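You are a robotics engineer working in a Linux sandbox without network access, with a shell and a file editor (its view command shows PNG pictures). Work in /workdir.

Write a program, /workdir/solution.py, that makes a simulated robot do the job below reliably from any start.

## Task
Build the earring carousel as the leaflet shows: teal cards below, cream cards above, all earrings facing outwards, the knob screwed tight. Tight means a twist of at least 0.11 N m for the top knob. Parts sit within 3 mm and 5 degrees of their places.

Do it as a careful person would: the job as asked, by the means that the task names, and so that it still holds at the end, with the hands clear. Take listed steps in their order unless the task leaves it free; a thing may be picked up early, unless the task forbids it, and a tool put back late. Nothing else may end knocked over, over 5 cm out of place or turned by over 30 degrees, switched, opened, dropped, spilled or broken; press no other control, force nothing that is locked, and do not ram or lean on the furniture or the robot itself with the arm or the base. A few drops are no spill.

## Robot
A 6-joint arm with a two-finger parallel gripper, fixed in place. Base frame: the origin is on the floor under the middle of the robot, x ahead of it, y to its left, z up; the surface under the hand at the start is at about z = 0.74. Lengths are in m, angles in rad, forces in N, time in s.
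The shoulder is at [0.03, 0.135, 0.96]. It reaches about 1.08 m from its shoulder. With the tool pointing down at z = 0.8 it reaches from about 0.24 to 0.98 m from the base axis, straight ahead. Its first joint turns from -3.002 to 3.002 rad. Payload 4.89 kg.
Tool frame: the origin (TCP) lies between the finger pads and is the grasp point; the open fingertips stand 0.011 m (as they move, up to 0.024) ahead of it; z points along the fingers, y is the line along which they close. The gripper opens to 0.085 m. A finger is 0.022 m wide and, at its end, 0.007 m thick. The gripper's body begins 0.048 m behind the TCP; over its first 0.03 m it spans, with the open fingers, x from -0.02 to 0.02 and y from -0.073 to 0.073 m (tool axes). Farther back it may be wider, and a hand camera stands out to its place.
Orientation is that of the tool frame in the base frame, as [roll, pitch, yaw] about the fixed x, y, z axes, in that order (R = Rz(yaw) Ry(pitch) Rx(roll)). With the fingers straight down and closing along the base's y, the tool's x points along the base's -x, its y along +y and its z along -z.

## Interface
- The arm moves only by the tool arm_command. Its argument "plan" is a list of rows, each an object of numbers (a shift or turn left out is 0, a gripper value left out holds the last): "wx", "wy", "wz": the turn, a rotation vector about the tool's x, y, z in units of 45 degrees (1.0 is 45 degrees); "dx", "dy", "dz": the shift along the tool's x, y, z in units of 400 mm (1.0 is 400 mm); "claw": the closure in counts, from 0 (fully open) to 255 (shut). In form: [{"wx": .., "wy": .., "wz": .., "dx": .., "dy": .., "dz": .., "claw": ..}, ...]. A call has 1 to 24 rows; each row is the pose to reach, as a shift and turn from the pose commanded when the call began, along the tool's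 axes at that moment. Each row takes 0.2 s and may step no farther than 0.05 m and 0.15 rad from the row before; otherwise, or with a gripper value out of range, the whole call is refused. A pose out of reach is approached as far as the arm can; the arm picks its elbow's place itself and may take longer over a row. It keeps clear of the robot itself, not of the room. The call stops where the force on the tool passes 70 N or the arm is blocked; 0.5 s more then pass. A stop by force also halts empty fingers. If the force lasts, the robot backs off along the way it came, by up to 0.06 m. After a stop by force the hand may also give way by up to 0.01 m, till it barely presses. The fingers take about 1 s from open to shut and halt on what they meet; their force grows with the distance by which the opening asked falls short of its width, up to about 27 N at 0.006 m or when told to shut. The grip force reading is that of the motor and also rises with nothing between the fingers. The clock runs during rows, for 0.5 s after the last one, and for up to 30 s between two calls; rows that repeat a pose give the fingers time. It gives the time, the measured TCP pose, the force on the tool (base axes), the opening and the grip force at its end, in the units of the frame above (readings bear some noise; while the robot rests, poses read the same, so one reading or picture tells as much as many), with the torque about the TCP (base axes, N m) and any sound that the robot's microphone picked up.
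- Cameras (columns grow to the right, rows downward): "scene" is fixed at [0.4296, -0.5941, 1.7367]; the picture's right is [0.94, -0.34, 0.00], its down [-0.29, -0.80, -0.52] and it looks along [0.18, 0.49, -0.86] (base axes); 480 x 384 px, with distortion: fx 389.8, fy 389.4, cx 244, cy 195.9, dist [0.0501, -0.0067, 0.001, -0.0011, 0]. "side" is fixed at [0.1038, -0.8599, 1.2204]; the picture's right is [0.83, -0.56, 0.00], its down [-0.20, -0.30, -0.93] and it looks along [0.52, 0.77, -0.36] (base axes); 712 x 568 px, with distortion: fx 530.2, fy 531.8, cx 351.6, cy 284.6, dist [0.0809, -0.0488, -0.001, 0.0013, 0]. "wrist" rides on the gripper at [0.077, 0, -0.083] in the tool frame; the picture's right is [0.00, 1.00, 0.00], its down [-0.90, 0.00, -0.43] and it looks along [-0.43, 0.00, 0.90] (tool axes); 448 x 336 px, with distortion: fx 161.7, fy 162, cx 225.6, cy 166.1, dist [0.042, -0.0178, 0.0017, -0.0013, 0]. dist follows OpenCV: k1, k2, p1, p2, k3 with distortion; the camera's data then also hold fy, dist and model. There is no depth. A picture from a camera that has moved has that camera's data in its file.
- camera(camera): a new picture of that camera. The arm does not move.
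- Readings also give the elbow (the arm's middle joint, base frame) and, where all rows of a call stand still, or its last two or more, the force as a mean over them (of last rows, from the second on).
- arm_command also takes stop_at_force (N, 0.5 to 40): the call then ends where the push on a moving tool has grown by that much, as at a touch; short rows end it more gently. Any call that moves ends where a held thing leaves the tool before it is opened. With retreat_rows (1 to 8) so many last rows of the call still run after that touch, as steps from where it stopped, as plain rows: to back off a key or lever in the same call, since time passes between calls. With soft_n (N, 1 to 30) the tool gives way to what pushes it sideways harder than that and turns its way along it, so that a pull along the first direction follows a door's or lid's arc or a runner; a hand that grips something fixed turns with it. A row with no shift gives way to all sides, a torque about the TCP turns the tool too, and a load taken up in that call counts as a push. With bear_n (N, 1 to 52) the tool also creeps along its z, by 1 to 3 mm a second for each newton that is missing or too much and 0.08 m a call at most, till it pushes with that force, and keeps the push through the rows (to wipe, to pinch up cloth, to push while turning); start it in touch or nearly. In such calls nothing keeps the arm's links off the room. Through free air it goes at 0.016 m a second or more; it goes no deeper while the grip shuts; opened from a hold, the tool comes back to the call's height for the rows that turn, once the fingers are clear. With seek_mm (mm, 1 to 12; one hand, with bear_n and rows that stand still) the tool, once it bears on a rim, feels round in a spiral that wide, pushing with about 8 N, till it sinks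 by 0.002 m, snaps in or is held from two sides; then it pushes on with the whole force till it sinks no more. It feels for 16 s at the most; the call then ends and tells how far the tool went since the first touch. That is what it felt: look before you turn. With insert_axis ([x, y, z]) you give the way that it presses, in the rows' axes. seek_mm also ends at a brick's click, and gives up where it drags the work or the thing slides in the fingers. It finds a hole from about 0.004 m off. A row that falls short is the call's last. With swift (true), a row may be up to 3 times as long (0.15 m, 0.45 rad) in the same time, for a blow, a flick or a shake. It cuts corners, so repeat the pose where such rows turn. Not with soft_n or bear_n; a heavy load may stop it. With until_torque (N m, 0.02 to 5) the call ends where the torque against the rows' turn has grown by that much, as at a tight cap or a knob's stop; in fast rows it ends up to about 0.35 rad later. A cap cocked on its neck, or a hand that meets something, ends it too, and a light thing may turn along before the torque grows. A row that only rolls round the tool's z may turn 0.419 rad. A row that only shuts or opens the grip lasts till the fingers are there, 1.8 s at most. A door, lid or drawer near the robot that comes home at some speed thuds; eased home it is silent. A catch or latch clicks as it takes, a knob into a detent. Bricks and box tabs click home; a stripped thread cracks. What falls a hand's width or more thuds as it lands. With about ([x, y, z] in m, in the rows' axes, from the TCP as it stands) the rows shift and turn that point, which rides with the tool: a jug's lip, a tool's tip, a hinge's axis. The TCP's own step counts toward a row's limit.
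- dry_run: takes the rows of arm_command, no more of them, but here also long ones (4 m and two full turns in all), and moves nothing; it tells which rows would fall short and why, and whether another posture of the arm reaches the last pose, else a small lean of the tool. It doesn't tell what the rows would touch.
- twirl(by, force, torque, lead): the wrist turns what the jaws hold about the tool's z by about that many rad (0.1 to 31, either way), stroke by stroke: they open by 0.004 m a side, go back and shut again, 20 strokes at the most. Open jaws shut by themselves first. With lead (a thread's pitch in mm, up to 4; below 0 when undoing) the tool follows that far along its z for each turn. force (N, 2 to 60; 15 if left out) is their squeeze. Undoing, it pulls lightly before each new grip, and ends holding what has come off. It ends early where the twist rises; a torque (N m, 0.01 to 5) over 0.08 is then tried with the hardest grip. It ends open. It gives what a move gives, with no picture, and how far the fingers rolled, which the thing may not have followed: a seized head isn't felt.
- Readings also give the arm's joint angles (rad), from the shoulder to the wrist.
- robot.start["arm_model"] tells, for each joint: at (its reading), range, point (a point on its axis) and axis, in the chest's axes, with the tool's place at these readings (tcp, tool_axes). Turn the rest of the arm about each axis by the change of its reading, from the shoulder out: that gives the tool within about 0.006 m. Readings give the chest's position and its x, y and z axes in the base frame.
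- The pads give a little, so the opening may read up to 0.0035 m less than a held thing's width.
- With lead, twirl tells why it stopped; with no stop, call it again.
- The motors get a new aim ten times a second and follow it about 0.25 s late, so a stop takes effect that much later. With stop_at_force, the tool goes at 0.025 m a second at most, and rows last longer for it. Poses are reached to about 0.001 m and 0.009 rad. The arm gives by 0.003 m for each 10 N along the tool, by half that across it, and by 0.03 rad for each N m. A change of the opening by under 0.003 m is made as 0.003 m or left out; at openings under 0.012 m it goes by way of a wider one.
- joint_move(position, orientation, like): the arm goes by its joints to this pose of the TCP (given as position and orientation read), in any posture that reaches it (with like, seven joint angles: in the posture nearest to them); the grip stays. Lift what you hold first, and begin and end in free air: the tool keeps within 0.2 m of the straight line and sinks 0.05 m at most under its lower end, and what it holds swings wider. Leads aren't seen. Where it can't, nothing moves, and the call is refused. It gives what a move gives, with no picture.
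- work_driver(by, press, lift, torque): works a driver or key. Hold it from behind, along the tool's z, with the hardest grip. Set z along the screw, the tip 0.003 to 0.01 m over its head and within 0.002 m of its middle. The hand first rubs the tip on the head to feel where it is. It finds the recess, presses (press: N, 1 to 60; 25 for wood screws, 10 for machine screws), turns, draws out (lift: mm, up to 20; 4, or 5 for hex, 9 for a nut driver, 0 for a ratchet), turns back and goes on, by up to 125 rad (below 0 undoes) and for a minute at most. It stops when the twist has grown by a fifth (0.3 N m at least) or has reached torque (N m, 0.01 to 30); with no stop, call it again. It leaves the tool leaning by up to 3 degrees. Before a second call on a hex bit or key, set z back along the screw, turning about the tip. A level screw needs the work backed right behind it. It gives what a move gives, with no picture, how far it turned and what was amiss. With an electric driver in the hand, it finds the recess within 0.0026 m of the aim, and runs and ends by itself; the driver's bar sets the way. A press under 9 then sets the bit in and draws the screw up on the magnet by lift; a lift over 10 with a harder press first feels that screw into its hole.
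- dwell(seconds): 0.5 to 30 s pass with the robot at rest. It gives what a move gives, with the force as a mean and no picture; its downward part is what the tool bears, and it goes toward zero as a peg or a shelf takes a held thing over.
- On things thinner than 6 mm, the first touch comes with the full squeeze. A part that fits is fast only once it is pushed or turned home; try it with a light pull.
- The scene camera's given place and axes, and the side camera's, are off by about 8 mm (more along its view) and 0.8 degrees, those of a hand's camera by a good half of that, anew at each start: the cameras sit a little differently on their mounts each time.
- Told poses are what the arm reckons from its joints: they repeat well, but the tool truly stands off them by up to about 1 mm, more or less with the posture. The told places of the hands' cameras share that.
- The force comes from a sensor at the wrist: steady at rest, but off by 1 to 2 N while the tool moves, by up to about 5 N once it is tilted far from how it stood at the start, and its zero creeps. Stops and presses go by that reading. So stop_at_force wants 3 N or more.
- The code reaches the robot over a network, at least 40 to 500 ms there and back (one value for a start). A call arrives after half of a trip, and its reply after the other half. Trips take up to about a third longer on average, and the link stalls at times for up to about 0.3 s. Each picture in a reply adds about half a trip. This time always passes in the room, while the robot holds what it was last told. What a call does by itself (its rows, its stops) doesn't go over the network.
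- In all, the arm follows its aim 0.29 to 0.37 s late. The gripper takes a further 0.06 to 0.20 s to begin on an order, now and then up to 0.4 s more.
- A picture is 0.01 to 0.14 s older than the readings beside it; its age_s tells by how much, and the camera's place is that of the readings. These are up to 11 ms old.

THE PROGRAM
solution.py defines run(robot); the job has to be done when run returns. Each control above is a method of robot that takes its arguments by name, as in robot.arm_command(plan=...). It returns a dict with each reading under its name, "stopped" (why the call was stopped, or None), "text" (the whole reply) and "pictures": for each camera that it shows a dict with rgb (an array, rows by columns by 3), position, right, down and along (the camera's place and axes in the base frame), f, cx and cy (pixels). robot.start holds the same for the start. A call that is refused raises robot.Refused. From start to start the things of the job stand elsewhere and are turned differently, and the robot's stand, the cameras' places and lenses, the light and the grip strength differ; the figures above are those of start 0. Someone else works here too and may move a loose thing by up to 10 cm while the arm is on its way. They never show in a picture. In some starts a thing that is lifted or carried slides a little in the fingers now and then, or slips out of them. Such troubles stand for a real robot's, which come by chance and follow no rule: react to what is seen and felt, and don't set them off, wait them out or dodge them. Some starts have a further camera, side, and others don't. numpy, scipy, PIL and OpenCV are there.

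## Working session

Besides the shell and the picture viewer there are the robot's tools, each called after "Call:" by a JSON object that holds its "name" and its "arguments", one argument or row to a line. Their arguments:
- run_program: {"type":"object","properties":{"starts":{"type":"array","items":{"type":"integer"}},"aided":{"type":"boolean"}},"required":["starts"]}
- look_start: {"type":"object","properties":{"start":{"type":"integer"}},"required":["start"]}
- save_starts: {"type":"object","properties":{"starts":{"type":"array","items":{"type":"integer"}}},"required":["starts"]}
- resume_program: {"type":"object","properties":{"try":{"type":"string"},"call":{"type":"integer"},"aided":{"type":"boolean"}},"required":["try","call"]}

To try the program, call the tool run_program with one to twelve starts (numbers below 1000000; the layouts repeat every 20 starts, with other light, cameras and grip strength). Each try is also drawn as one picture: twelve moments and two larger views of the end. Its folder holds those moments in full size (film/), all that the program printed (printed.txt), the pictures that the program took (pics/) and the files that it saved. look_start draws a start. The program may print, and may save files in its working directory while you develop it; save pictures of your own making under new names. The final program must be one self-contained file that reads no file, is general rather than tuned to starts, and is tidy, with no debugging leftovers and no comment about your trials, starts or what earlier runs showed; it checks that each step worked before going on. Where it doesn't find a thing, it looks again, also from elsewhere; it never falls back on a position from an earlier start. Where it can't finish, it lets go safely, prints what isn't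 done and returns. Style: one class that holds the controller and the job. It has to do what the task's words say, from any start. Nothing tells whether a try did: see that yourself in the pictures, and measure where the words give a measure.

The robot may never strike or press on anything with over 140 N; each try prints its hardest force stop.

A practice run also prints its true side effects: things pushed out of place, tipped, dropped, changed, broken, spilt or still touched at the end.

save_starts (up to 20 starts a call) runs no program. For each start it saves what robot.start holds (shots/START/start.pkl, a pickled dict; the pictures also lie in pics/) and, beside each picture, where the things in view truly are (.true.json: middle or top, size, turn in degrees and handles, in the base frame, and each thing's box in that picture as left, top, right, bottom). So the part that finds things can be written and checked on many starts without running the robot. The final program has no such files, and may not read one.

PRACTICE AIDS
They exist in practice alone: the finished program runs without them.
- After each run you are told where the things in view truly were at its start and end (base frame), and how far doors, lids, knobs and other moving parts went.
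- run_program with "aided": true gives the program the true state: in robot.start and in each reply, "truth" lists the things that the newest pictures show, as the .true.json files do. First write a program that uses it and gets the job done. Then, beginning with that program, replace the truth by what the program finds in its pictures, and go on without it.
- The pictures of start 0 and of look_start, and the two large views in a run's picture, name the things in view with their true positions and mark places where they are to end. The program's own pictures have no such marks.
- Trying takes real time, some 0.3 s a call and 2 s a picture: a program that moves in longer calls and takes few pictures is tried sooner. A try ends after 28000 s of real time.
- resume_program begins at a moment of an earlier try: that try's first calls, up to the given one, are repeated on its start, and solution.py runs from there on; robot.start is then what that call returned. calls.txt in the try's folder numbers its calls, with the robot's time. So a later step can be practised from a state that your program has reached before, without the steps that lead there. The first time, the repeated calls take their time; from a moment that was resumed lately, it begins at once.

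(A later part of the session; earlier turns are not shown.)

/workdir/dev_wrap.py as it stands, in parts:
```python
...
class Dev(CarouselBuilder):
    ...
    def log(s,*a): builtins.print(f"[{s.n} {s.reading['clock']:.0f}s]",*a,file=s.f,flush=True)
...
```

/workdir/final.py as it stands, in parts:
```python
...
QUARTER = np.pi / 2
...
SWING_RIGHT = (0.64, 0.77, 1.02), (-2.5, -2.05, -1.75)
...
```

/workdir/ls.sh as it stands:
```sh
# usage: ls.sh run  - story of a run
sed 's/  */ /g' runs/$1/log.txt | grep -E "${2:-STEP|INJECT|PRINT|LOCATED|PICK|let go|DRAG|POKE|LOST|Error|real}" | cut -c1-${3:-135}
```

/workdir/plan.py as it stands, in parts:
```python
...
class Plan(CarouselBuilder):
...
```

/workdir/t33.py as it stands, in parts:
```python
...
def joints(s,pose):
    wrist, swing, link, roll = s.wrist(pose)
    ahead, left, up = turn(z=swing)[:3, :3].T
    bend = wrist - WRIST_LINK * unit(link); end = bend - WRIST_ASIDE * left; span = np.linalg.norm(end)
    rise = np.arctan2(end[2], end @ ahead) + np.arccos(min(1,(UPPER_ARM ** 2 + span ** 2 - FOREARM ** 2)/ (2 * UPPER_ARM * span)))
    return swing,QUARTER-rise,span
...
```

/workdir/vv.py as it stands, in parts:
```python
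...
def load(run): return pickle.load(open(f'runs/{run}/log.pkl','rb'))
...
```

Call:
{"name": "run_program", "arguments": {
  "starts": [47,39],
  "aided": true
}}

```text
start 47: the program ran to its end; ended at 26 s after 15 calls; force stops 0; side effects: none; picture: runs/049_start47/film.png
truly, at the start (base frame, m): carousel foot middle [0.448, -0.451, 0.842], turned -22.0 degrees; bearing ring middle [0.634, -0.566, 0.745], turned -15.0 degrees; spacer tube middle [0.526, -0.125, 0.767], turned 50.0 degrees; large tier middle [0.599, -0.327, 0.76], turned 135.0 degrees; earring card middle [0.909, -0.282, 0.782], turned -137.0 degrees; earring card middle [0.759, -0.42, 0.782], turned -137.0 degrees; earring card middle [0.375, -0.733, 0.782], turned -136.0 degrees; earring card middle [0.326, -0.78, 0.782], turned -136.0 degrees; small tier middle [0.242, -0.567, 0.775], turned -41.0 degrees; earring card middle [0.859, -0.328, 0.782], turned -137.0 degrees; earring card middle [0.709, -0.466, 0.782], turned -137.0 degrees; earring card middle [0.424, -0.685, 0.782], turned -136.0 degrees; earring card middle [0.229, -0.875, 0.782], turned -136.0 degrees; top knob middle [0.234, -0.961, 0.749], turned -102.0 degrees
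truly, at the end (base frame, m): carousel foot middle [0.448, -0.451, 0.842], turned -22.0 degrees; bearing ring middle [0.634, -0.566, 0.745], turned -15.0 degrees; spacer tube middle [0.526, -0.125, 0.767], turned 50.0 degrees; large tier middle [0.599, -0.327, 0.76], turned 135.0 degrees; earring card middle [0.909, -0.282, 0.782], turned -137.0 degrees; earring card middle [0.759, -0.42, 0.782], turned -137.0 degrees; earring card middle [0.375, -0.733, 0.782], turned -136.0 degrees; earring card middle [0.326, -0.78, 0.782], turned -136.0 degrees; small tier middle [0.242, -0.567, 0.775], turned -41.0 degrees; earring card middle [0.859, -0.328, 0.782], turned -137.0 degrees; earring card middle [0.709, -0.466, 0.782], turned -137.0 degrees; earring card middle [0.424, -0.685, 0.782], turned -136.0 degrees; earring card middle [0.229, -0.875, 0.782], turned -136.0 degrees; top knob middle [0.234, -0.961, 0.749], turned -102.0 degrees
Setback at finding the parts: the arm can't get there.
Setback at finding the parts: the arm can't get there.
Setback at finding the parts: the arm can't get there.
Setback at finding the parts: the arm can't get there.
Setback at finding the parts: the arm can't get there.
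Setback at finding the parts: the arm can't get there.
Setback at finding the parts: the arm can't get there.
Setback at finding the parts: the arm can't get there.
Not done: finding the parts, the ring, the large tier, teal card 1, teal card 2, teal card 3, teal card 4, the spacer, the check of the teal cards, the small tier, the knob, cream card 1, cream card 2, cream card 3, cream card 4, the check of the cream cards

start 39: the program ran to its end; ended at 535 s after 263 calls; force stops 0; side effects: none; picture: runs/049_start39/film.png
truly, at the start (base frame, m): carousel foot middle [0.567, -0.231, 0.842], turned -90.0 degrees; bearing ring middle [0.813, -0.145, 0.745], turned -112.0 degrees; spacer tube middle [0.631, 0.183, 0.767], turned -129.0 degrees; large tier middle [0.498, 0.018, 0.76], turned -176.0 degrees; earring card middle [0.742, 0.18, 0.782], turned -91.0 degrees; earring card middle [0.739, -0.024, 0.782], turned -91.0 degrees; earring card middle [0.746, -0.342, 0.782], turned -77.0 degrees; earring card middle [0.761, -0.408, 0.782], turned -77.0 degrees; small tier middle [0.568, -0.459, 0.775], turned -176.0 degrees; earring card middle [0.741, 0.112, 0.782], turned -91.0 degrees; earring card middle [0.739, -0.092, 0.782], turned -91.0 degrees; earring card middle [0.73, -0.276, 0.782], turned -77.0 degrees; earring card middle [0.793, -0.54, 0.782], turned -77.0 degrees; top knob middle [0.605, -0.357, 0.749], turned 72.0 degrees; card rack middle [0.763, -0.408, 0.751], turned -77.0 degrees
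truly, at the end (base frame, m): carousel foot middle [0.567, -0.231, 0.842], turned -90.0 degrees; bearing ring middle [0.813, -0.145, 0.745], turned -112.0 degrees; spacer tube middle [0.631, 0.183, 0.767], turned -129.0 degrees; large tier middle [0.498, 0.018, 0.76], turned -176.0 degrees; earring card middle [0.742, 0.18, 0.782], turned -91.0 degrees; earring card middle [0.739, -0.024, 0.782], turned -91.0 degrees; earring card middle [0.746, -0.342, 0.782], turned -77.0 degrees; earring card middle [0.762, -0.408, 0.782], turned -77.0 degrees; small tier middle [0.569, -0.459, 0.775], turned -176.0 degrees; earring card middle [0.741, 0.112, 0.782], turned -91.0 degrees; earring card middle [0.739, -0.092, 0.782], turned -91.0 degrees; earring card middle [0.61, -0.456, 0.78], turned 94.0 degrees; earring card middle [0.526, -0.462, 0.78], turned -86.0 degrees; top knob middle [0.605, -0.357, 0.749], turned 73.0 degrees; earring card middle [0.778, -0.474, 0.782], turned -77.0 degrees; card rack middle [0.764, -0.408, 0.751], turned -77.0 degrees
Setback at cream card 1: the arm stopped in row 0: the held thing left the tool.
Setback at cream card 2: the arm stopped in row 0: the held thing left the tool.
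Setback at cream card 2: the arm stopped in row 21: the held thing left the tool; the commanded pose is now the measured one.
The carousel is built.
```

```bash
cd /workdir && cat runs/049_start47/log.txt | cut -c1-600 | head -20; sh ls.sh 049_start39 "STEP|INJECT|PRINT|LOCATED|PICK|let go|DRAG|POKE|LOST|Error|real|REHEARSE|SHORT|MOVED|SLIDE"; cat /tmp/mc1.txt
```

```text
[0 0s] STEP 0 finding the parts
[1 0s]   REHEARSE [ 142.1 -437.5 1150. ] [ 0.  0. -1.] row 13 (row 13: the arm would meet the robot's body; short by 0.004 m and 0.017 rad; another posture of the arm reaches the last pose)
[1 0s] PRINT Setback at finding the parts: the arm can't get there.
[3 4s]   REHEARSE [ 142.1 -437.5 1150. ] [ 0.  0. -1.] row 13 (row 13: the arm would meet the robot's body; short by 0.004 m and 0.017 rad; another posture of the arm reaches the last pose)
[3 4s] PRINT Setback at finding the parts: the arm can't get there.
[5 7s]   REHEARSE [ 142.1 -437.5 1150. ] [ 0.  0. -1.] row 13 (row 13: the arm would meet the robot's body; short by 0.004 m and 0.017 rad; another posture of the arm reaches the last pose)
[5 7s] PRINT Setback at finding the parts: the arm can't get there.
[7 10s]   REHEARSE [ 142.1 -437.5 1150. ] [ 0.  0. -1.] row 13 (row 13: the arm would meet the robot's body; short by 0.004 m and 0.017 rad; another posture of the arm reaches the last pose)
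[7 10s] PRINT Setback at finding the parts: the arm can't get there.
[9 14s]   REHEARSE [ 142.1 -437.5 1150. ] [ 0.  0. -1.] row 13 (row 13: the arm would meet the robot's body; short by 0.004 m and 0.017 rad; another posture of the arm reaches the last pose)
[9 14s] PRINT Setback at finding the parts: the arm can't get there.
[11 17s]   REHEARSE [ 142.1 -437.5 1150. ] [ 0.  0. -1.] row 13 (row 13: the arm would meet the robot's body; short by 0.004 m and 0.017 rad; another posture of the arm reaches the last pose)
[11 17s] PRINT Setback at finding the parts: the arm can't get there.
[13 20s]   REHEARSE [ 142.1 -437.5 1150. ] [ 0.  0. -1.] row 13 (row 13: the arm would meet the robot's body; short by 0.004 m and 0.017 rad; another posture of the arm reaches the last pose)
[13 20s] PRINT Setback at finding the parts: the arm can't get there.
[15 24s]   REHEARSE [ 142.1 -437.5 1150. ] [ 0.  0. -1.] row 13 (row 13: the arm would meet the robot's body; short by 0.004 m and 0.017 rad; another posture of the arm reaches the last pose)
[15 24s] PRINT Setback at finding the parts: the arm can't get there.
[15 24s] PRINT Not done: finding the parts, the ring, the large tier, teal card 1, teal card 2, teal card 3, teal card 4, the spacer, the check of the teal cards, the small tier, the knob, cream card 1, cream card 2, cream card 3, cream card 4, the check of the cream cards
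[15 24s] real 30 cpu 17 pics 0
[0 0s] STEP 0 finding the parts
[39 86s] STEP 11 cream card 1
[42 89s] PICK cream card tilt 30 gyaw 90.0 roll 0.6 span 0.72 gaps [20. 20. 20. 20. 20. 20. 20.]
[50 100s] INJECT cream card row 3 of 18
[52 100s] SLIDE cream card world [ 49.9 15.3 -68.6] tilt 0.0 -> 90.0 at [0.685, -0.564, 0.742] after 5.8 w 0.0
[52 105s] PRINT Setback at cream card 1: the arm stopped in row 0: the held thing left the tool.
[57 110s] LOST ['cream card'] v 15
[60 114s] LOCATED cream card at [ 687.4 -564.5 1. ] lean 90 x_up -1.00 top -167 base None err [ 2.4 -0.5 -1. ] yaw 15.1 tilt 90
[68 152s] DRAG True 72 at [ 433.6 -689.2 1. ] lean 90 x_up -1.00 top -167 base None err [-4.4 -1.2 -1. ] yaw 19.1 tilt 90
[78 174s] DRAG True 43 at [ 288.7 -754.1 1. ] lean 90 x_up -1.00 top -171 base None err [-3.3 -2.1 -1. ] yaw 16.2 tilt 90
[87 188s] DRAG True 9 at [ 274.2 -753.7 1. ] lean 90 x_up -1.00 top -180 base None err [ 1.2 -0.7 -1. ] yaw 15.2 tilt 90
[96 201s] DRAG True 12 at [ 233.7 -754.2 1. ] lean 90 x_up -1.00 top -180 base None err [ 0.7 -0.2 -1. ] yaw 16.1 tilt 90
[99 203s] PICK cream card tilt 0 gyaw 90.0 roll 1.6 span 0.66 gaps [20. 20. 20. 20. 20. 8.8 20. ]
[107 216s] SLIDE cream card world [-1.3 0. -1. ] tilt 91.0 -> 0.0 at [0.513, -0.459, 0.81] after 7.8 w 0.0019
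[112 229s] let go at 0.7 F [0.7, 1.5, -0.2]
[117 237s] STEP 12 cream card 2
[120 240s] PICK cream card tilt 15 gyaw 90.0 roll 0.8 span 0.59 gaps [20. 20. 20. 20. 20. 20. 20.]
[128 252s] INJECT cream card row 3 of 18
[130 252s] SLIDE cream card world [ 89. -3.2 -28.6] tilt 1.0 -> 0.0 at [0.762, -0.408, 0.782] after 5.6 w 0.0
[130 256s] PRINT Setback at cream card 2: the arm stopped in row 0: the held thing left the tool.
[135 262s] LOST ['cream card'] v 25
[138 266s] LOCATED cream card at [ 645.3 -325.8 1. ] lean 90 x_up -1.00 top -160 base None err [ 1.3 1.2 -1. ] yaw 18.4 tilt 90
[146 304s] DRAG True 72 at [ 618. -579.9 1. ] lean 90 x_up -1.00 top -160 base None err [-1. -0.9 -1. ] yaw 18.4 tilt 90
[157 336s] DRAG True 72 at [ 340. -588. 1.] lean 90 x_up -1.00 top -160 base None err [-3. 2. -1.] yaw 19.9 tilt 90
[166 353s] DRAG True 16 at [ 288.4 -591.1 1. ] lean 90 x_up -1.00 top -162 base None err [-0.6 0.9 -1. ] yaw 18.2 tilt 90
[175 368s] DRAG True 15 at [ 288.7 -598.1 1. ] lean 90 x_up -1.00 top -180 base None err [ 1.7 -0.1 -1. ] yaw 18.2 tilt 90
[184 382s] DRAG True 15 at [ 233.4 -591.2 1. ] lean 90 x_up -1.00 top -180 base None err [ 1.4 -0.2 -1. ] yaw 18.5 tilt 90
[187 384s] PICK cream card tilt 0 gyaw -90.0 roll 1.6 span 0.72 gaps [20. 20. 20. 20. 20. 9.2 20. ]
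[196 402s] SLIDE cream card world [-30. -27.5 -71.3] tilt 91.0 -> 90.0 at [0.4, -0.633, 0.742] after 7.3 w 0.0
[196 408s] PRINT Setback at cream card 2: the arm stopped in row 21: the held thing left the tool; the commanded pose is now the measur
[201 413s] LOST ['cream card'] v 32
[204 417s] LOCATED cream card at [ 400.7 -633.5 1. ] lean 90 x_up -1.00 top -105 base None err [ 0.7 -0.5 -1. ] yaw -40.7 tilt 90
[211 442s] DRAG True 32 at [ 288.4 -591.1 1. ] lean 90 x_up -1.00 top -105 base None err [-0.6 -0.1 -1. ] yaw -41.7 tilt 90
[221 468s] DRAG True 48 at [ 289.3 -592.8 1. ] lean 90 x_up -1.00 top -180 base None err [ 0.3 1.2 -1. ] yaw -41.1 tilt 90
[230 483s] DRAG True 16 at [ 233.4 -591.2 1. ] lean 90 x_up -1.00 top 180 base None err [ 0.4 -1.2 -1. ] yaw -41.4 tilt 90
[233 486s] PICK cream card tilt 0 gyaw -90.0 roll 1.6 span 0.72 gaps [20. 20. 20. 20. 20. 8.8 20. ]
[241 498s] SLIDE cream card world [-1. 0.9 -3.6] tilt 91.0 -> 18.0 at [0.487, -0.605, 0.809] after 8.0 w 0.0019
[242 505s] SLIDE cream card world [-1. 1.2 -0.5] tilt 18.0 -> 1.0 at [0.609, -0.457, 0.807] after 11.8 w 0.0019
[258 526s] let go at 2.8 F [0.0, 0.7, -0.1]
[263 534s] PRINT The carousel is built.
[263 534s] real 427 cpu 103 pics 41
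0 ok teal r 0.71 [ 710. -296.] [-101.   17.] t 19 D254 D235 D15 D45 te90
1 ok teal r 0.79 [ 671. -504.] [-73. -54.] t 20 D277 D135 D1 D55 te90
2 ok teal r 0.81 [ 795. -342.] [-71. -12.] t 17 D236 D191 D55 te90
3 ok teal r 0.89 [909. 262.] [150.  10.] t 45 D246 D281 D282 D281 D128 D12 D48 te90
4 ok teal r 0.71 [ 685. -338.] [-72.  11.] t 16 D259 D242 D55 te90
5 ok teal r 0.92 [853. 464.] [34. 74.] t 33 D251 D277 D278 D92 D14 D46 te90
6 ok teal r 0.78 [ 657. -510.] [-72. -78.] t 14 D278 D120 D10 D51 te90
7 ok teal r 0.97 [1000. -249.] [90. 34.] t 11 D279 D220 D14 D57 te90
8 ok teal r 0.96 [ 925. -420.] [ 66. -23.] t 11 D201 D278 D196 D20 D35 te90
9 ok teal r 0.90 [893. 331.] [ -2. 114.] t 38 D278 D275 D282 D243 D20 D35 te90
10 ok teal r 0.87 [654. 638.] [-83.   8.] t 25 D279 D107 D8 D52 te90
11 ok teal r 0.58 [ 622. -156.] [-72. -14.] t 20 D250 D282 D68 D12 D48 te90
12 ok teal r 0.67 [ 713. -162.] [-87. -16.] t 16 D283 D259 D9 D51 te90
13 ok teal r 0.75 [ 756. -282.] [-81.  76.] t 22 D233 D163 D6 D54 te90
14 ok teal r 0.79 [ 718. -432.] [-84.   1.] t 21 D255 D251 D20 D35 te90
15 ok teal r 0.77 [730. 381.] [-65.  46.] t 37 D278 D281 D277 D116 D2 D55 te90
16 ok teal r 0.84 [800. 401.] [-76.  53.] t 32 D281 D278 D282 D40 D20 D35 te90
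17 ok teal r 0.85 [844. 320.] [-91.  84.] t 46 D283 D277 D281 D137 D14 D47 te90
18 ok teal r 0.74 [ 667. -424.] [-89. -21.] t 21 D224 D276 D18 D40 te90
```

```bash
cd /workdir && ls runs | tail -8; cat x_dry.py | head -50; grep -h -o "would fall short.\{0,260\}" runs/04[78]*/log.txt runs/04[78]*/printed.txt 2>/dev/null | head -5; ls runs/048*; cat t33.py | head -40
```

```text
046_start28
046_start39
046_start47
047_start47
048_start39
048_start47
049_start39
049_start47
B.aim=B.tool(); B.opening=0.016; c=[0.676,-0.255]
def card(): return min([t for t in B.truth if t['name']=='earring card'],key=lambda t:t['centre'][2])
def show(tag): B.log('X',tag,np.round(np.array(B.reading['position'])*1e3,1),B.reading['ft_force'],B.reading['ft_torque'],B.reading['width'],str(B.reading['stopped'])[8:40],card()['centre'],card()['yaw'],card()['tilt'])
B.rise(0.02)
for rep in range(24):
    op=[0.016,0.0,0.044][rep%3]; depth=[0.0025,0.0013][rep//3%2]; ang=[0,QUARTER][rep//6%2]+np.pi*(rep%2)+0.3
    B.glide(hand_at([*card()['centre'][:2],0.779],-21*DEG+QUARTER)); B.set_opening(op)
    B.glide(shift(z=-0.02)@B.aim,0.003,stop_at_force=3); z=B.aim[2,3]
    B.drive([shift(z=-depth)@B.aim]*2,stop_at_force=20); f=B.reading['ft_force'][2]; c0=np.array(card()['centre']); p0=np.array(B.reading['position'])
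    try: ok=B.drive([shift(s*np.cos(ang),s*np.sin(ang))@B.aim for s in np.cumsum([1,2,2,2,3,4,4,4,4])*1e-3],stop_at_force=9)
    except RuntimeError: ok='70'
    B.log('X',rep,op,depth,round(ang,1),ok,'Fz',f,'F',B.reading['ft_force'],B.reading['ft_torque'],'tool',np.round((B.reading['position']-p0)*1e3,1),'card',np.round((card()['centre']-c0)*1e3)[:2],card()['yaw'],str(B.reading['stopped'])[8:18])
    B.rise(0.012)
would fall short: row 1, 2 (row 1: the arm would meet the robot's body; short by 0.015 m and 0.0 rad; no clear posture reaches the last pose from here; it does with the tool turned by [0.227, 0.122, -0.035] rad about the base axes)
runs/048_start39:
calls.txt
film
film.png
lim.pkl
log.pkl
log.txt
pics
printed.txt
solution.py

runs/048_start47:
calls.txt
film
film.png
lim.pkl
log.pkl
log.txt
pics
printed.txt
solution.py
exec(open('t26.py').read().split("for lay in map")[0])
B=Plan(0)
def joints(s,pose):
    wrist, swing, link, roll = s.wrist(pose)
    ahead, left, up = turn(z=swing)[:3, :3].T
    bend = wrist - WRIST_LINK * unit(link); end = bend - WRIST_ASIDE * left; span = np.linalg.norm(end)
    rise = np.arctan2(end[2], end @ ahead) + np.arccos(min(1,(UPPER_ARM ** 2 + span ** 2 - FOREARM ** 2)/ (2 * UPPER_ARM * span)))
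    return swing,QUARTER-rise,span
if sys.argv[0]=='t33.py':
  rows=[]
  for a,b,w in pickle.load(open('runs/048_start47/lim.pkl','rb'))+pickle.load(open('runs/048_start39/lim.pkl','rb')):
    A,C=joints(B,a),joints(B,b); rows.append((round(C[1],2),round(A[0],2),round(C[0],2)))
  for side in -1,1:
    R=np.array([r for r in rows if r[2]*side>0])
    for lo in np.arange(-0.5,1.5,0.1):
        m=R[(R[:,0]>=lo)&(R[:,0]<lo+0.1)]
        if len(m): print(side,'lift %.1f'%lo,'n',len(m),'last ok (farthest) %.2f'%(side*np.max(side*m[:,1])),'first bad (nearest) %.2f'%(side*np.min(side*m[:,2])))
```

```bash
cd /workdir && cat > t35.py <<'E'
exec(open('t33.py').read().split("if sys.argv")[0])
B=Plan(7)
P=pickle.load(open('runs/049_start47/path1.pkl','rb'))
for p in P[-4:]: print(p[:3,3].round(3),np.round(joints(B,p),3),'rise',QUARTER-joints(B,p)[1], np.interp(QUARTER-joints(B,p)[1],*SWING_RIGHT))
rows=[]
for a,b,w in pickle.load(open('runs/048_start47/lim.pkl','rb'))+pickle.load(open('runs/048_start39/lim.pkl','rb')):
    A,C=joints(B,a),joints(B,b)
    if C[0]<0: rows.append((round(QUARTER-C[1],2),round(A[0],2),round(C[0],2),round(C[2],2),round(np.interp(QUARTER-C[1],*SWING_RIGHT),2),str(w)[:90]))
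for r in sorted(rows): print(r)
E
python3 t35.py | cut -c1-150 | tail -90
```

```text
(np.float64(1.14), np.float64(-1.89), np.float64(-1.99), np.float64(0.68), np.float64(-1.75), "the arm would meet the robot's body")
(np.float64(1.14), np.float64(-1.89), np.float64(-1.99), np.float64(0.68), np.float64(-1.75), "the arm would meet the robot's body")
(np.float64(1.14), np.float64(-1.86), np.float64(-1.96), np.float64(0.4), np.float64(-1.75), "the arm would meet the robot's body")
(np.float64(1.14), np.float64(-1.86), np.float64(-1.96), np.float64(0.4), np.float64(-1.75), "the arm would meet the robot's body")
(np.float64(1.15), np.float64(-1.89), np.float64(-1.99), np.float64(0.69), np.float64(-1.75), "the arm would meet the robot's body")
(np.float64(1.15), np.float64(-1.89), np.float64(-1.99), np.float64(0.69), np.float64(-1.75), "the arm would meet the robot's body")
(np.float64(1.15), np.float64(-1.81), np.float64(-1.91), np.float64(0.51), np.float64(-1.75), "the arm would meet the robot's body")
(np.float64(1.15), np.float64(-1.81), np.float64(-1.91), np.float64(0.51), np.float64(-1.75), "the arm would meet the robot's body")
(np.float64(1.17), np.float64(-1.88), np.float64(-1.98), np.float64(0.36), np.float64(-1.75), "the arm would meet the robot's body")
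(np.float64(1.17), np.float64(-1.88), np.float64(-1.98), np.float64(0.36), np.float64(-1.75), "the arm would meet the robot's body")
(np.float64(1.18), np.float64(-1.82), np.float64(-1.92), np.float64(0.51), np.float64(-1.75), "the arm would meet the robot's body")
(np.float64(1.18), np.float64(-1.82), np.float64(-1.92), np.float64(0.51), np.float64(-1.75), "the arm would meet the robot's body")
(np.float64(1.21), np.float64(-1.81), np.float64(-1.91), np.float64(0.6), np.float64(-1.75), "the arm would meet the robot's body")
(np.float64(1.21), np.float64(-1.81), np.float64(-1.91), np.float64(0.6), np.float64(-1.75), "the arm would meet the robot's body")
(np.float64(1.23), np.float64(-1.89), np.float64(-1.99), np.float64(0.33), np.float64(-1.75), "the arm would meet the robot's body")
(np.float64(1.23), np.float64(-1.89), np.float64(-1.99), np.float64(0.33), np.float64(-1.75), "the arm would meet the robot's body")
(np.float64(1.23), np.float64(-1.84), np.float64(-1.94), np.float64(0.47), np.float64(-1.75), "the arm would meet the robot's body")
(np.float64(1.23), np.float64(-1.84), np.float64(-1.94), np.float64(0.47), np.float64(-1.75), "the arm would meet the robot's body")
(np.float64(1.25), np.float64(-1.81), np.float64(-1.91), np.float64(0.65), np.float64(-1.75), "the arm would meet the robot's body")
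(np.float64(1.25), np.float64(-1.81), np.float64(-1.91), np.float64(0.65), np.float64(-1.75), "the arm would meet the robot's body")
(np.float64(1.27), np.float64(-1.81), np.float64(-1.91), np.float64(0.55), np.float64(-1.75), "the arm would meet the robot's body")
(np.float64(1.27), np.float64(-1.81), np.float64(-1.91), np.float64(0.55), np.float64(-1.75), "the arm would meet the robot's body")
(np.float64(1.29), np.float64(-1.82), np.float64(-1.92), np.float64(0.55), np.float64(-1.75), "the arm would meet the robot's body")
(np.float64(1.29), np.float64(-1.82), np.float64(-1.92), np.float64(0.55), np.float64(-1.75), "the arm would meet the robot's body")
(np.float64(1.3), np.float64(-1.84), np.float64(-1.94), np.float64(0.28), np.float64(-1.75), "the arm would meet the robot's body")
(np.float64(1.3), np.float64(-1.84), np.float64(-1.94), np.float64(0.28), np.float64(-1.75), "the arm would meet the robot's body")
(np.float64(1.31), np.float64(-1.95), np.float64(-2.05), np.float64(0.43), np.float64(-1.75), "the arm would meet the robot's body")
(np.float64(1.31), np.float64(-1.95), np.float64(-2.05), np.float64(0.43), np.float64(-1.75), "the arm would meet the robot's body")
(np.float64(1.33), np.float64(-1.91), np.float64(-2.01), np.float64(0.68), np.float64(-1.75), "the arm would meet the robot's body")
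(np.float64(1.33), np.float64(-1.91), np.float64(-2.01), np.float64(0.68), np.float64(-1.75), "the arm would meet the robot's body")
(np.float64(1.34), np.float64(-1.96), np.float64(-2.06), np.float64(0.43), np.float64(-1.75), "the arm would meet the robot's body")
(np.float64(1.34), np.float64(-1.96), np.float64(-2.06), np.float64(0.43), np.float64(-1.75), "the arm would meet the robot's body")
(np.float64(1.34), np.float64(-1.92), np.float64(-2.02), np.float64(0.69), np.float64(-1.75), "the arm would meet the robot's body")
(np.float64(1.34), np.float64(-1.92), np.float64(-2.02), np.float64(0.69), np.float64(-1.75), "the arm would meet the robot's body")
(np.float64(1.34), np.float64(-1.91), np.float64(-2.01), np.float64(0.62), np.float64(-1.75), "the arm would meet the robot's body")
(np.float64(1.34), np.float64(-1.91), np.float64(-2.01), np.float64(0.62), np.float64(-1.75), "the arm would meet the robot's body")
(np.float64(1.36), np.float64(-1.92), np.float64(-2.02), np.float64(0.62), np.float64(-1.75), "the arm would meet the robot's body")
(np.float64(1.36), np.float64(-1.92), np.float64(-2.02), np.float64(0.62), np.float64(-1.75), "the arm would meet the robot's body")
(np.float64(1.36), np.float64(-1.76), np.float64(-1.86), np.float64(0.24), np.float64(-1.75), "the arm would meet the robot's body")
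(np.float64(1.36), np.float64(-1.76), np.float64(-1.86), np.float64(0.24), np.float64(-1.75), "the arm would meet the robot's body")
(np.float64(1.39), np.float64(-1.94), np.float64(-2.04), np.float64(0.53), np.float64(-1.75), "the arm would meet the robot's body")
(np.float64(1.39), np.float64(-1.94), np.float64(-2.04), np.float64(0.53), np.float64(-1.75), "the arm would meet the robot's body")
(np.float64(1.4), np.float64(-1.98), np.float64(-2.08), np.float64(0.39), np.float64(-1.75), "the arm would meet the robot's body")
(np.float64(1.4), np.float64(-1.98), np.float64(-2.08), np.float64(0.39), np.float64(-1.75), "the arm would meet the robot's body")
(np.float64(1.44), np.float64(-1.94), np.float64(-2.04), np.float64(0.59), np.float64(-1.75), "the arm would meet the robot's body")
(np.float64(1.44), np.float64(-1.94), np.float64(-2.04), np.float64(0.59), np.float64(-1.75), "the arm would meet the robot's body")
(np.float64(1.45), np.float64(-1.95), np.float64(-2.05), np.float64(0.48), np.float64(-1.75), "the arm would meet the robot's body")
(np.float64(1.45), np.float64(-1.95), np.float64(-2.05), np.float64(0.48), np.float64(-1.75), "the arm would meet the robot's body")
(np.float64(1.47), np.float64(-1.96), np.float64(-2.06), np.float64(0.48), np.float64(-1.75), "the arm would meet the robot's body")
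(np.float64(1.47), np.float64(-1.96), np.float64(-2.06), np.float64(0.48), np.float64(-1.75), "the arm would meet the robot's body")
(np.float64(1.48), np.float64(-1.89), np.float64(-1.99), np.float64(0.36), np.float64(-1.75), "the arm would meet the robot's body")
(np.float64(1.48), np.float64(-1.89), np.float64(-1.99), np.float64(0.36), np.float64(-1.75), "the arm would meet the robot's body")
(np.float64(1.53), np.float64(-1.95), np.float64(-2.05), np.float64(0.63), np.float64(-1.75), "the arm would meet the robot's body")
(np.float64(1.53), np.float64(-1.95), np.float64(-2.05), np.float64(0.63), np.float64(-1.75), "the arm would meet the robot's body")
(np.float64(1.54), np.float64(-1.96), np.float64(-2.06), np.float64(0.64), np.float64(-1.75), "the arm would meet the robot's body")
(np.float64(1.54), np.float64(-1.95), np.float64(-2.05), np.float64(0.56), np.float64(-1.75), "the arm would meet the robot's body")
(np.float64(1.54), np.float64(-1.95), np.float64(-2.05), np.float64(0.56), np.float64(-1.75), "the arm would meet the robot's body")
(np.float64(1.54), np.float64(-1.86), np.float64(-1.96), np.float64(0.64), np.float64(-1.75), "the arm would meet the robot's body")
(np.float64(1.55), np.float64(-1.96), np.float64(-2.06), np.float64(0.56), np.float64(-1.75), "the arm would meet the robot's body")
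(np.float64(1.55), np.float64(-1.96), np.float64(-2.06), np.float64(0.56), np.float64(-1.75), "the arm would meet the robot's body")
(np.float64(1.58), np.float64(-1.98), np.float64(-2.08), np.float64(0.46), np.float64(-1.75), "the arm would meet the robot's body")
(np.float64(1.58), np.float64(-1.98), np.float64(-2.08), np.float64(0.46), np.float64(-1.75), "the arm would meet the robot's body")
(np.float64(1.59), np.float64(-1.84), np.float64(-1.94), np.float64(0.32), np.float64(-1.75), "the arm would meet the robot's body")
(np.float64(1.59), np.float64(-1.84), np.float64(-1.94), np.float64(0.32), np.float64(-1.75), "the arm would meet the robot's body")
(np.float64(1.64), np.float64(-1.98), np.float64(-2.08), np.float64(0.53), np.float64(-1.75), "the arm would meet the robot's body")
(np.float64(1.64), np.float64(-1.98), np.float64(-2.08), np.float64(0.53), np.float64(-1.75), "the arm would meet the robot's body")
(np.float64(1.64), np.float64(-1.89), np.float64(-1.99), np.float64(0.41), np.float64(-1.75), "the arm would meet the robot's body")
(np.float64(1.64), np.float64(-1.89), np.float64(-1.99), np.float64(0.41), np.float64(-1.75), "the arm would meet the robot's body")
(np.float64(1.68), np.float64(-1.76), np.float64(-1.86), np.float64(0.28), np.float64(-1.75), "the arm would meet the robot's body")
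(np.float64(1.68), np.float64(-1.76), np.float64(-1.86), np.float64(0.28), np.float64(-1.75), "the arm would meet the robot's body")
(np.float64(1.73), np.float64(-1.89), np.float64(-1.99), np.float64(0.5), np.float64(-1.75), "the arm would meet the robot's body")
(np.float64(1.73), np.float64(-1.89), np.float64(-1.99), np.float64(0.5), np.float64(-1.75), "the arm would meet the robot's body")
(np.float64(1.73), np.float64(-1.89), np.float64(-1.99), np.float64(0.58), np.float64(-1.75), "the arm would meet the robot's body")
(np.float64(1.73), np.float64(-1.69), np.float64(-1.79), np.float64(0.58), np.float64(-1.75), "the arm would meet the robot's body")
(np.float64(1.79), np.float64(-1.74), np.float64(-1.84), np.float64(0.4), np.float64(-1.75), "the arm would meet the robot's body")
(np.float64(1.79), np.float64(-1.74), np.float64(-1.84), np.float64(0.4), np.float64(-1.75), "the arm would meet the robot's body")
(np.float64(1.83), np.float64(-1.84), np.float64(-1.94), np.float64(0.24), np.float64(-1.75), "the arm would meet the robot's body")
(np.float64(1.83), np.float64(-1.84), np.float64(-1.94), np.float64(0.24), np.float64(-1.75), "the arm would meet the robot's body")
(np.float64(1.84), np.float64(-1.74), np.float64(-1.84), np.float64(0.47), np.float64(-1.75), "the arm would meet the robot's body")
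(np.float64(1.84), np.float64(-1.74), np.float64(-1.84), np.float64(0.47), np.float64(-1.75), "the arm would meet the robot's body")
(np.float64(1.86), np.float64(-1.76), np.float64(-1.86), np.float64(0.35), np.float64(-1.75), "the arm would meet the robot's body")
(np.float64(1.86), np.float64(-1.76), np.float64(-1.86), np.float64(0.35), np.float64(-1.75), "the arm would meet the robot's body")
(np.float64(1.92), np.float64(-1.76), np.float64(-1.86), np.float64(0.54), np.float64(-1.75), "the arm would meet the robot's body")
(np.float64(1.92), np.float64(-1.76), np.float64(-1.86), np.float64(0.54), np.float64(-1.75), "the arm would meet the robot's body")
(np.float64(1.94), np.float64(-1.76), np.float64(-1.86), np.float64(0.45), np.float64(-1.75), "the arm would meet the robot's body")
(np.float64(1.94), np.float64(-1.76), np.float64(-1.86), np.float64(0.45), np.float64(-1.75), "the arm would meet the robot's body")
(np.float64(2.04), np.float64(-1.84), np.float64(-1.94), np.float64(0.34), np.float64(-1.75), "the arm would meet the robot's body")
(np.float64(2.04), np.float64(-1.84), np.float64(-1.94), np.float64(0.34), np.float64(-1.75), "the arm would meet the robot's body")
(np.float64(2.07), np.float64(-1.84), np.float64(-1.94), np.float64(0.43), np.float64(-1.75), "the arm would meet the robot's body")
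(np.float64(2.07), np.float64(-1.84), np.float64(-1.94), np.float64(0.43), np.float64(-1.75), "the arm would meet the robot's body")
```

```bash
cd /workdir && python3 t35.py | head -4; cat > t36.py <<'E'
exec(open('t33.py').read().split("if sys.argv")[0])
import pickle
for run in '046_start47','049_start47','049_start39':
    L=pickle.load(open(f'runs/{run}/log.pkl','rb'))
    print(run,[ (np.round(c[2]['position'],2).tolist(),np.round(c[2]['joint angles'],2).tolist()) for c in L['calls'][:14] if 'joint angles' in c[2] and c[2]['joint angles'][0]<-1.4][:4])
L=pickle.load(open(f'runs/049_start47/log.pkl','rb')); print(L['calls'][0])
st=pickle.load(open('shots/7/start.pkl','rb')); print(st['chest position'],st['chest axes'],st['arm_model'],st['position'],st['joint angles'])
E
python3 t36.py | cut -c1-1500
```

```text
[ 0.14 -0.44  1.2 ] [-1.67 -0.14  0.58] rise 1.712999762372542 -1.75
[ 0.14 -0.44  1.17] [-1.67 -0.15  0.56] rise 1.7224216387770381 -1.75
[ 0.14 -0.44  1.15] [-1.67 -0.15  0.54] rise 1.724538258859111 -1.75
[ 0.14 -0.44  1.15] [-1.67 -0.15  0.54] rise 1.724538258859111 -1.75
046_start47 [([0.14, -0.44, 1.15], [-1.69, -0.16, 0.0, 1.7, 1.54, 1.57, -0.44]), ([0.27, -0.75, 0.94], [-1.59, 0.6, 0.0, 1.42, 2.24, 1.19, -1.02])]
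049_start47 [([0.05, -0.46, 1.03], [-1.88, -0.09, 0.0, 1.94, 1.85, 1.57, -1.88]), ([0.05, -0.46, 1.03], [-1.88, -0.09, 0.0, 1.94, 1.85, 1.57, -1.88]), ([0.05, -0.46, 1.03], [-1.88, -0.09, 0.0, 1.94, 1.85, 1.57, -1.88]), ([0.05, -0.46, 1.03], [-1.88, -0.09, 0.0, 1.94, 1.85, 1.57, -1.88])]
049_start39 []
('dry_run', {}, {'stopped': None, 'would fall short': "row 13 (row 13: the arm would meet the robot's body; short by 0.004 m and 0.017 rad; another posture of the arm reaches the last pose)", 'truth': [{'name': 'carousel foot', 'centre': [0.448, -0.451, 0.842], 'size': [0.14, 0.14, 0.203], 'yaw': -22.0, 'tilt': 0, 'foot_top_z': [0.74, 0.943]}, {'name': 'bearing ring', 'centre': [0.634, -0.566, 0.745], 'size': [0.033, 0.033, 0.01], 'yaw': -15.0, 'tilt': 0, 'foot_top_z': [0.74, 0.75]}, {'name': 'spacer tube', 'centre': [0.526, -0.125, 0.767], 'size': [0.023, 0.023, 0.055], 'yaw': 50.0, 'tilt': 0, 'foot_top_z': [0.74, 0.795]}, {'name': 'large tier', 'centre': [0.599, -0.327, 0.76], 'size': [0.151, 0.151, 0.04], 'yaw': 135.0, 'tilt': 0, 'foot_top_z': [0.74, 0.78]}, {'name': 'earring card', 'centre': [0.909, -0.282, 0.782], 'size': [0.052, 0.004, 0.068], 'yaw': -137.0, 'tilt': 1, 'foot_top_z': [0.748, 0.816]}, {'name': 'earring card', 'centre': [0.759, -0.42, 0.782], 'size': [0.052, 0.004, 0.068], 'yaw': -137.0, 'tilt': 1, 'foot_top_z': [0.748, 0.816]}, {'name': 'earring card', 'centre': [0.375, -0.733, 0.782], 'size': [0.052, 0.004, 0.068], 'yaw': -136.0, 'tilt': 1, 'foot_top_z': [0.748, 0.816]}, {'name': 'earring card', 'centre': [0.326, -0.78, 0.782], 'size': [0.052, 0.004, 0.068], 'yaw': -136.0, 'tilt': 1, 'foot_top_z': [0.748, 0.816]}, {'name': 'small tier', 'centre': [0.242, -0.567, 0.775], 'size': [0.117, 0.117, 0.07], 'yaw': -41.0, 'tilt': 0, 'foot_top_z': [0.74, 0.81]},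 {
[-0.0, 0.0001, 0.96] [[1.0, 0.0, 0.0], [0.0, 1.0, 0.0], [0.0, 0.0, 1.0]] {'at': [-0.80338, 0.1761, 0.0, 1.68232, 1.85738, 1.57149, -0.80233], 'range': [[-2.96706, 2.96706], [-1.65806, 1.95477], [0.0, 0.0], [0.03491, 2.86234], [-1.15192, 4.76475], [-2.96706, 2.96706], [-3.05433, 3.05433]], 'point': [[0.06, 0.0, 0.0], [0.1593, 0.0958, 0.0], [0.1593, 0.0958, 0.0], [0.1167, -0.0487, 0.4184], [0.3777, -0.3193, 0.3072], [0.4691, -0.2311, 0.3072], [0.5384, -0.303, 0.2071]], 'axis': [[0.0, 0.0, 1.0], [0.7197, 0.6942, 0.0], [0.0, 0.0, 0.0], [0.7197, 0.6942, 0.0], [-0.7197, -0.6942, 0.0], [-0.6942, 0.7197, 0.001], [-0.0011, 0.0003, -1.0]], 'slides': [False, False, False, False, False, False, False], 'tcp': [0.5382, -0.303, 0.0651], 'tool_axes': [[-1.0, 0.0011, 0.0011], [0.0011, 1.0, 0.0003], [-0.0011, 0.0003, -1.0]]} [0.5383, -0.3031, 1.0251] [-0.803, 0.176, 0.0, 1.682, 1.857, 1.571, -0.803]
```

```bash
cd /workdir && cat > t36.py <<'E'
import pickle,glob,numpy as np
for run in '047_start47','048_start47':
    L=pickle.load(open(f'runs/{run}/log.pkl','rb'))
    M=[c[2].get('would fall short') for c in L['calls'] if c[0]=='dry_run']
    print(len(M)); 
    for m in M[:400:40]: print(m)
for f in sorted(glob.glob('shots/*/start.pkl'),key=lambda f:int(f.split('/')[1])):
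    st=pickle.load(open(f,'rb')); print(f.split('/')[1],np.round(st['position'],2),np.round(st['joint angles'],1)[[0,1,3,6]],np.round(st['orientation'],1),end=' | ')
E
python3 t36.py | cut -c1-4500; cat /tmp/mc1.txt | tail -21
```

```text
5
row 1, 2 (row 1: the arm would meet the robot's body; short by 0.015 m and 0.0 rad; no clear posture reaches the last pose from here; it does with the tool turned by [0.227, 0.122, -0.035] rad about the base axes)
178
row 10, 11, 12, 13, 14, 15, 16, 17, 18, 19, 20, 21, 22, 23, 24 (row 10: the arm would meet the robot's body; short by 0.012 m and 0.035 rad; no clear posture reaches the last pose from here)
row 11, 12, 13, 14, 15, 16, 17, 18, 19, 20, 21, 22, 23, 24 (row 11: the arm would meet the robot's body; short by 0.036 m and 0.07 rad; no clear posture reaches the last pose from here)
row 14, 15, 16, 17, 18, 19, 20, 21, 22, 23, 24 (row 14: the arm would meet the robot's body; short by 0.054 m and 0.087 rad; no clear posture reaches the last pose from here; it does with the tool turned by [0.192, -0.14, 0.105] rad about the base axes)
row 19, 20, 21, 22, 23, 24 (row 19: the arm would meet the robot's body; short by 0.03 m and 0.052 rad; another posture of the arm reaches the last pose)
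row 19, 20, 21, 22, 23, 24 (row 19: the arm would meet the robot's body; short by 0.057 m and 0.087 rad; no clear posture reaches the last pose from here)
0 [0.51 0.24 1.  ] [0.2 0.1 1.9 0.2] [-3.1  0.  -3.1] | 1 [0.61 0.05 1.05] [-0.2  0.1  1.7 -0.2] [-3.1  0.  -3.1] | 2 [ 0.47 -0.44  1.  ] [-1.   0.3  1.6 -1. ] [3.1 0.  3.1] | 3 [ 0.44 -0.15  1.01] [-0.7 -0.2  2.1 -0.7] [3.1 0.  3.1] | 4 [ 0.24 -0.37  1.05] [-1.4 -0.2  2.  -1.4] [3.1 0.  3.1] | 5 [0.64 0.05 0.99] [-0.2  0.2  1.7 -0.2] [-3.1 -0.   3.1] | 6 [ 0.56 -0.2   1.02] [-0.6  0.1  1.8 -0.6] [-3.1  0.   3.1] | 7 [ 0.54 -0.3   1.03] [-0.8  0.2  1.7 -0.8] [-3.1 -0.   3.1] | 8 [ 0.38 -0.47  1.01] [-1.2  0.2  1.7 -1.2] [3.1 0.  3.1] | 9 [ 0.56 -0.05  1.08] [-0.4 -0.   1.7 -0.4] [-3.1  0.  -3.1] | 10 [0.58 0.16 1.08] [0.  0.1 1.6 0. ] [ 3.1  0.  -3.1] | 11 [0.53 0.18 1.02] [0.1 0.  1.9 0.1] [3.1 0.  3.1] | 12 [0.45 0.26 1.02] [ 0.3 -0.1  1.9  0.3] [-3.1  0.   3.1] | 13 [0.52 0.09 1.07] [-0.1 -0.1  1.8 -0.1] [-3.1  0.   3.1] | 14 [ 0.62 -0.03  1.02] [-0.3  0.2  1.7 -0.3] [-3.1  0.   3.1] | 15 [0.53 0.21 1.04] [0.1 0.  1.8 0.1] [ 3.1  0.  -3.1] | 16 [0.54 0.14 1.01] [0.  0.  1.9 0. ] [-3.1  0.   3.1] | 17 [0.55 0.09 1.  ] [-0.1  0.   1.9 -0.1] [-3.1  0.  -3.1] | 18 [ 0.48 -0.08  1.02] [-0.5 -0.2  2.  -0.5] [3.1 0.  3.1] | 19 [0.58 0.09 1.06] [-0.1  0.1  1.7 -0.1] [-3.1 -0.   3.1] | 100 [ 0.57 -0.23  1.06] [-0.7  0.1  1.6 -0.7] [-3.1  0.   3.1] | 101 [ 0.61 -0.01  1.02] [-0.3  0.1  1.7 -0.3] [-3.1  0.   3.1] | 102 [ 0.55 -0.23  1.09] [-0.7  0.1  1.6 -0.7] [-3.1 -0.  -3.1] | 103 [ 0.34 -0.31  1.07] [-1.2 -0.2  1.9 -1.2] [3.1 0.  3.1] | 104 [0.56 0.05 1.07] [-0.2 -0.   1.8 -0.2] [-3.1  0.   3.1] | 105 [0.56 0.27 1.04] [0.3 0.2 1.6 0.3] [-3.1  0.   3.1] | 106 [ 0.56 -0.01  1.05] [-0.3 -0.   1.8 -0.3] [ 3.1  0.  -3.1] | 107 [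 0.09 -0.48  1.06] [-1.8 -0.   1.8 -1.8] [ 3.1  0.  -3.1] | 108 [0.63 0.02 1.  ] [-0.2  0.2  1.7 -0.2] [ 3.1 -0.  -3.1] | 109 [0.54 0.16 1.05] [0.  0.  1.8 0. ] [ 3.1 -0.   3.1] | 110 [0.56 0.2  1.07] [0.1 0.1 1.7 0.1] [-3.1  0.   3.1] | 111 [ 0.43 -0.28  1.07] [-0.9 -0.1  1.9 -0.9] [3.1 0.  3.1] | 112 [0.39 0.27 1.04] [ 0.4 -0.2  2.   0.4] [ 3.1 -0.   3.1] | 113 [ 0.48 -0.35  0.99] [-1.   0.2  1.8 -1. ] [-3.1  0.   3.1] | 114 [ 0.42 -0.27  1.05] [-1.  -0.1  1.9 -1. ] [3.1 0.  3.1] | 115 [ 0.58 -0.12  1.  ] [-0.5  0.1  1.8 -0.5] [-3.1 -0.  -3.1] | 116 [0.55 0.09 1.01] [-0.1  0.   1.9 -0.1] [-3.1  0.  -3.1] | 117 [ 0.34 -0.27  1.02] [-1.1 -0.3  2.1 -1.1] [ 3.1  0.  -3.1] | 118 [ 0.29 -0.37  1.03] [-1.3 -0.1  2.  -1.3] [3.1 0.  3.1] | 119 [ 0.29 -0.41  1.05] [-1.4 -0.1  1.9 -1.4] [3.1 0.  3.1] | 
1 ok teal r 0.79 [ 671. -504.] [-73. -54.] t 20 D277 D135 D1 D55 te90
2 ok teal r 0.81 [ 795. -342.] [-71. -12.] t 17 D236 D191 D55 te90
3 ok teal r 0.89 [909. 262.] [150.  10.] t 45 D246 D281 D282 D281 D128 D12 D48 te90
4 ok teal r 0.71 [ 685. -338.] [-72.  11.] t 16 D259 D242 D55 te90
5 ok teal r 0.92 [853. 464.] [34. 74.] t 33 D251 D277 D278 D92 D14 D46 te90
6 ok teal r 0.78 [ 657. -510.] [-72. -78.] t 14 D278 D120 D10 D51 te90
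7 ok teal r 0.97 [1000. -249.] [90. 34.] t 11 D279 D220 D14 D57 te90
8 ok teal r 0.96 [ 925. -420.] [ 66. -23.] t 11 D201 D278 D196 D20 D35 te90
9 ok teal r 0.90 [893. 331.] [ -2. 114.] t 38 D278 D275 D282 D243 D20 D35 te90
10 ok teal r 0.87 [654. 638.] [-83.   8.] t 25 D279 D107 D8 D52 te90
11 ok teal r 0.58 [ 622. -156.] [-72. -14.] t 20 D250 D282 D68 D12 D48 te90
12 ok teal r 0.67 [ 713. -162.] [-87. -16.] t 16 D283 D259 D9 D51 te90
13 ok teal r 0.75 [ 756. -282.] [-81.  76.] t 22 D233 D163 D6 D54 te90
14 ok teal r 0.79 [ 718. -432.] [-84.   1.] t 21 D255 D251 D20 D35 te90
15 ok teal r 0.77 [730. 381.] [-65.  46.] t 37 D278 D281 D277 D116 D2 D55 te90
16 ok teal r 0.84 [800. 401.] [-76.  53.] t 32 D281 D278 D282 D40 D20 D35 te90
17 ok teal r 0.85 [844. 320.] [-91.  84.] t 46 D283 D277 D281 D137 D14 D47 te90
18 ok teal r 0.74 [ 667. -424.] [-89. -21.] t 21 D224 D276 D18 D40 te90
19 ok teal r 0.72 [ 677. -380.] [-70. -37.] t 19 D243 D278 D15 D57 te90
20 ok cream r 0.75 [807. -81.] [ 2. 96.] t 55 D282 D207 D283 D276 D280 D172 D17 D41 cr90
21 ok cream r 1.01 [ 813. -666.] [ 68. -80.] t 14 D279 D250 D20 D35 cr90
```

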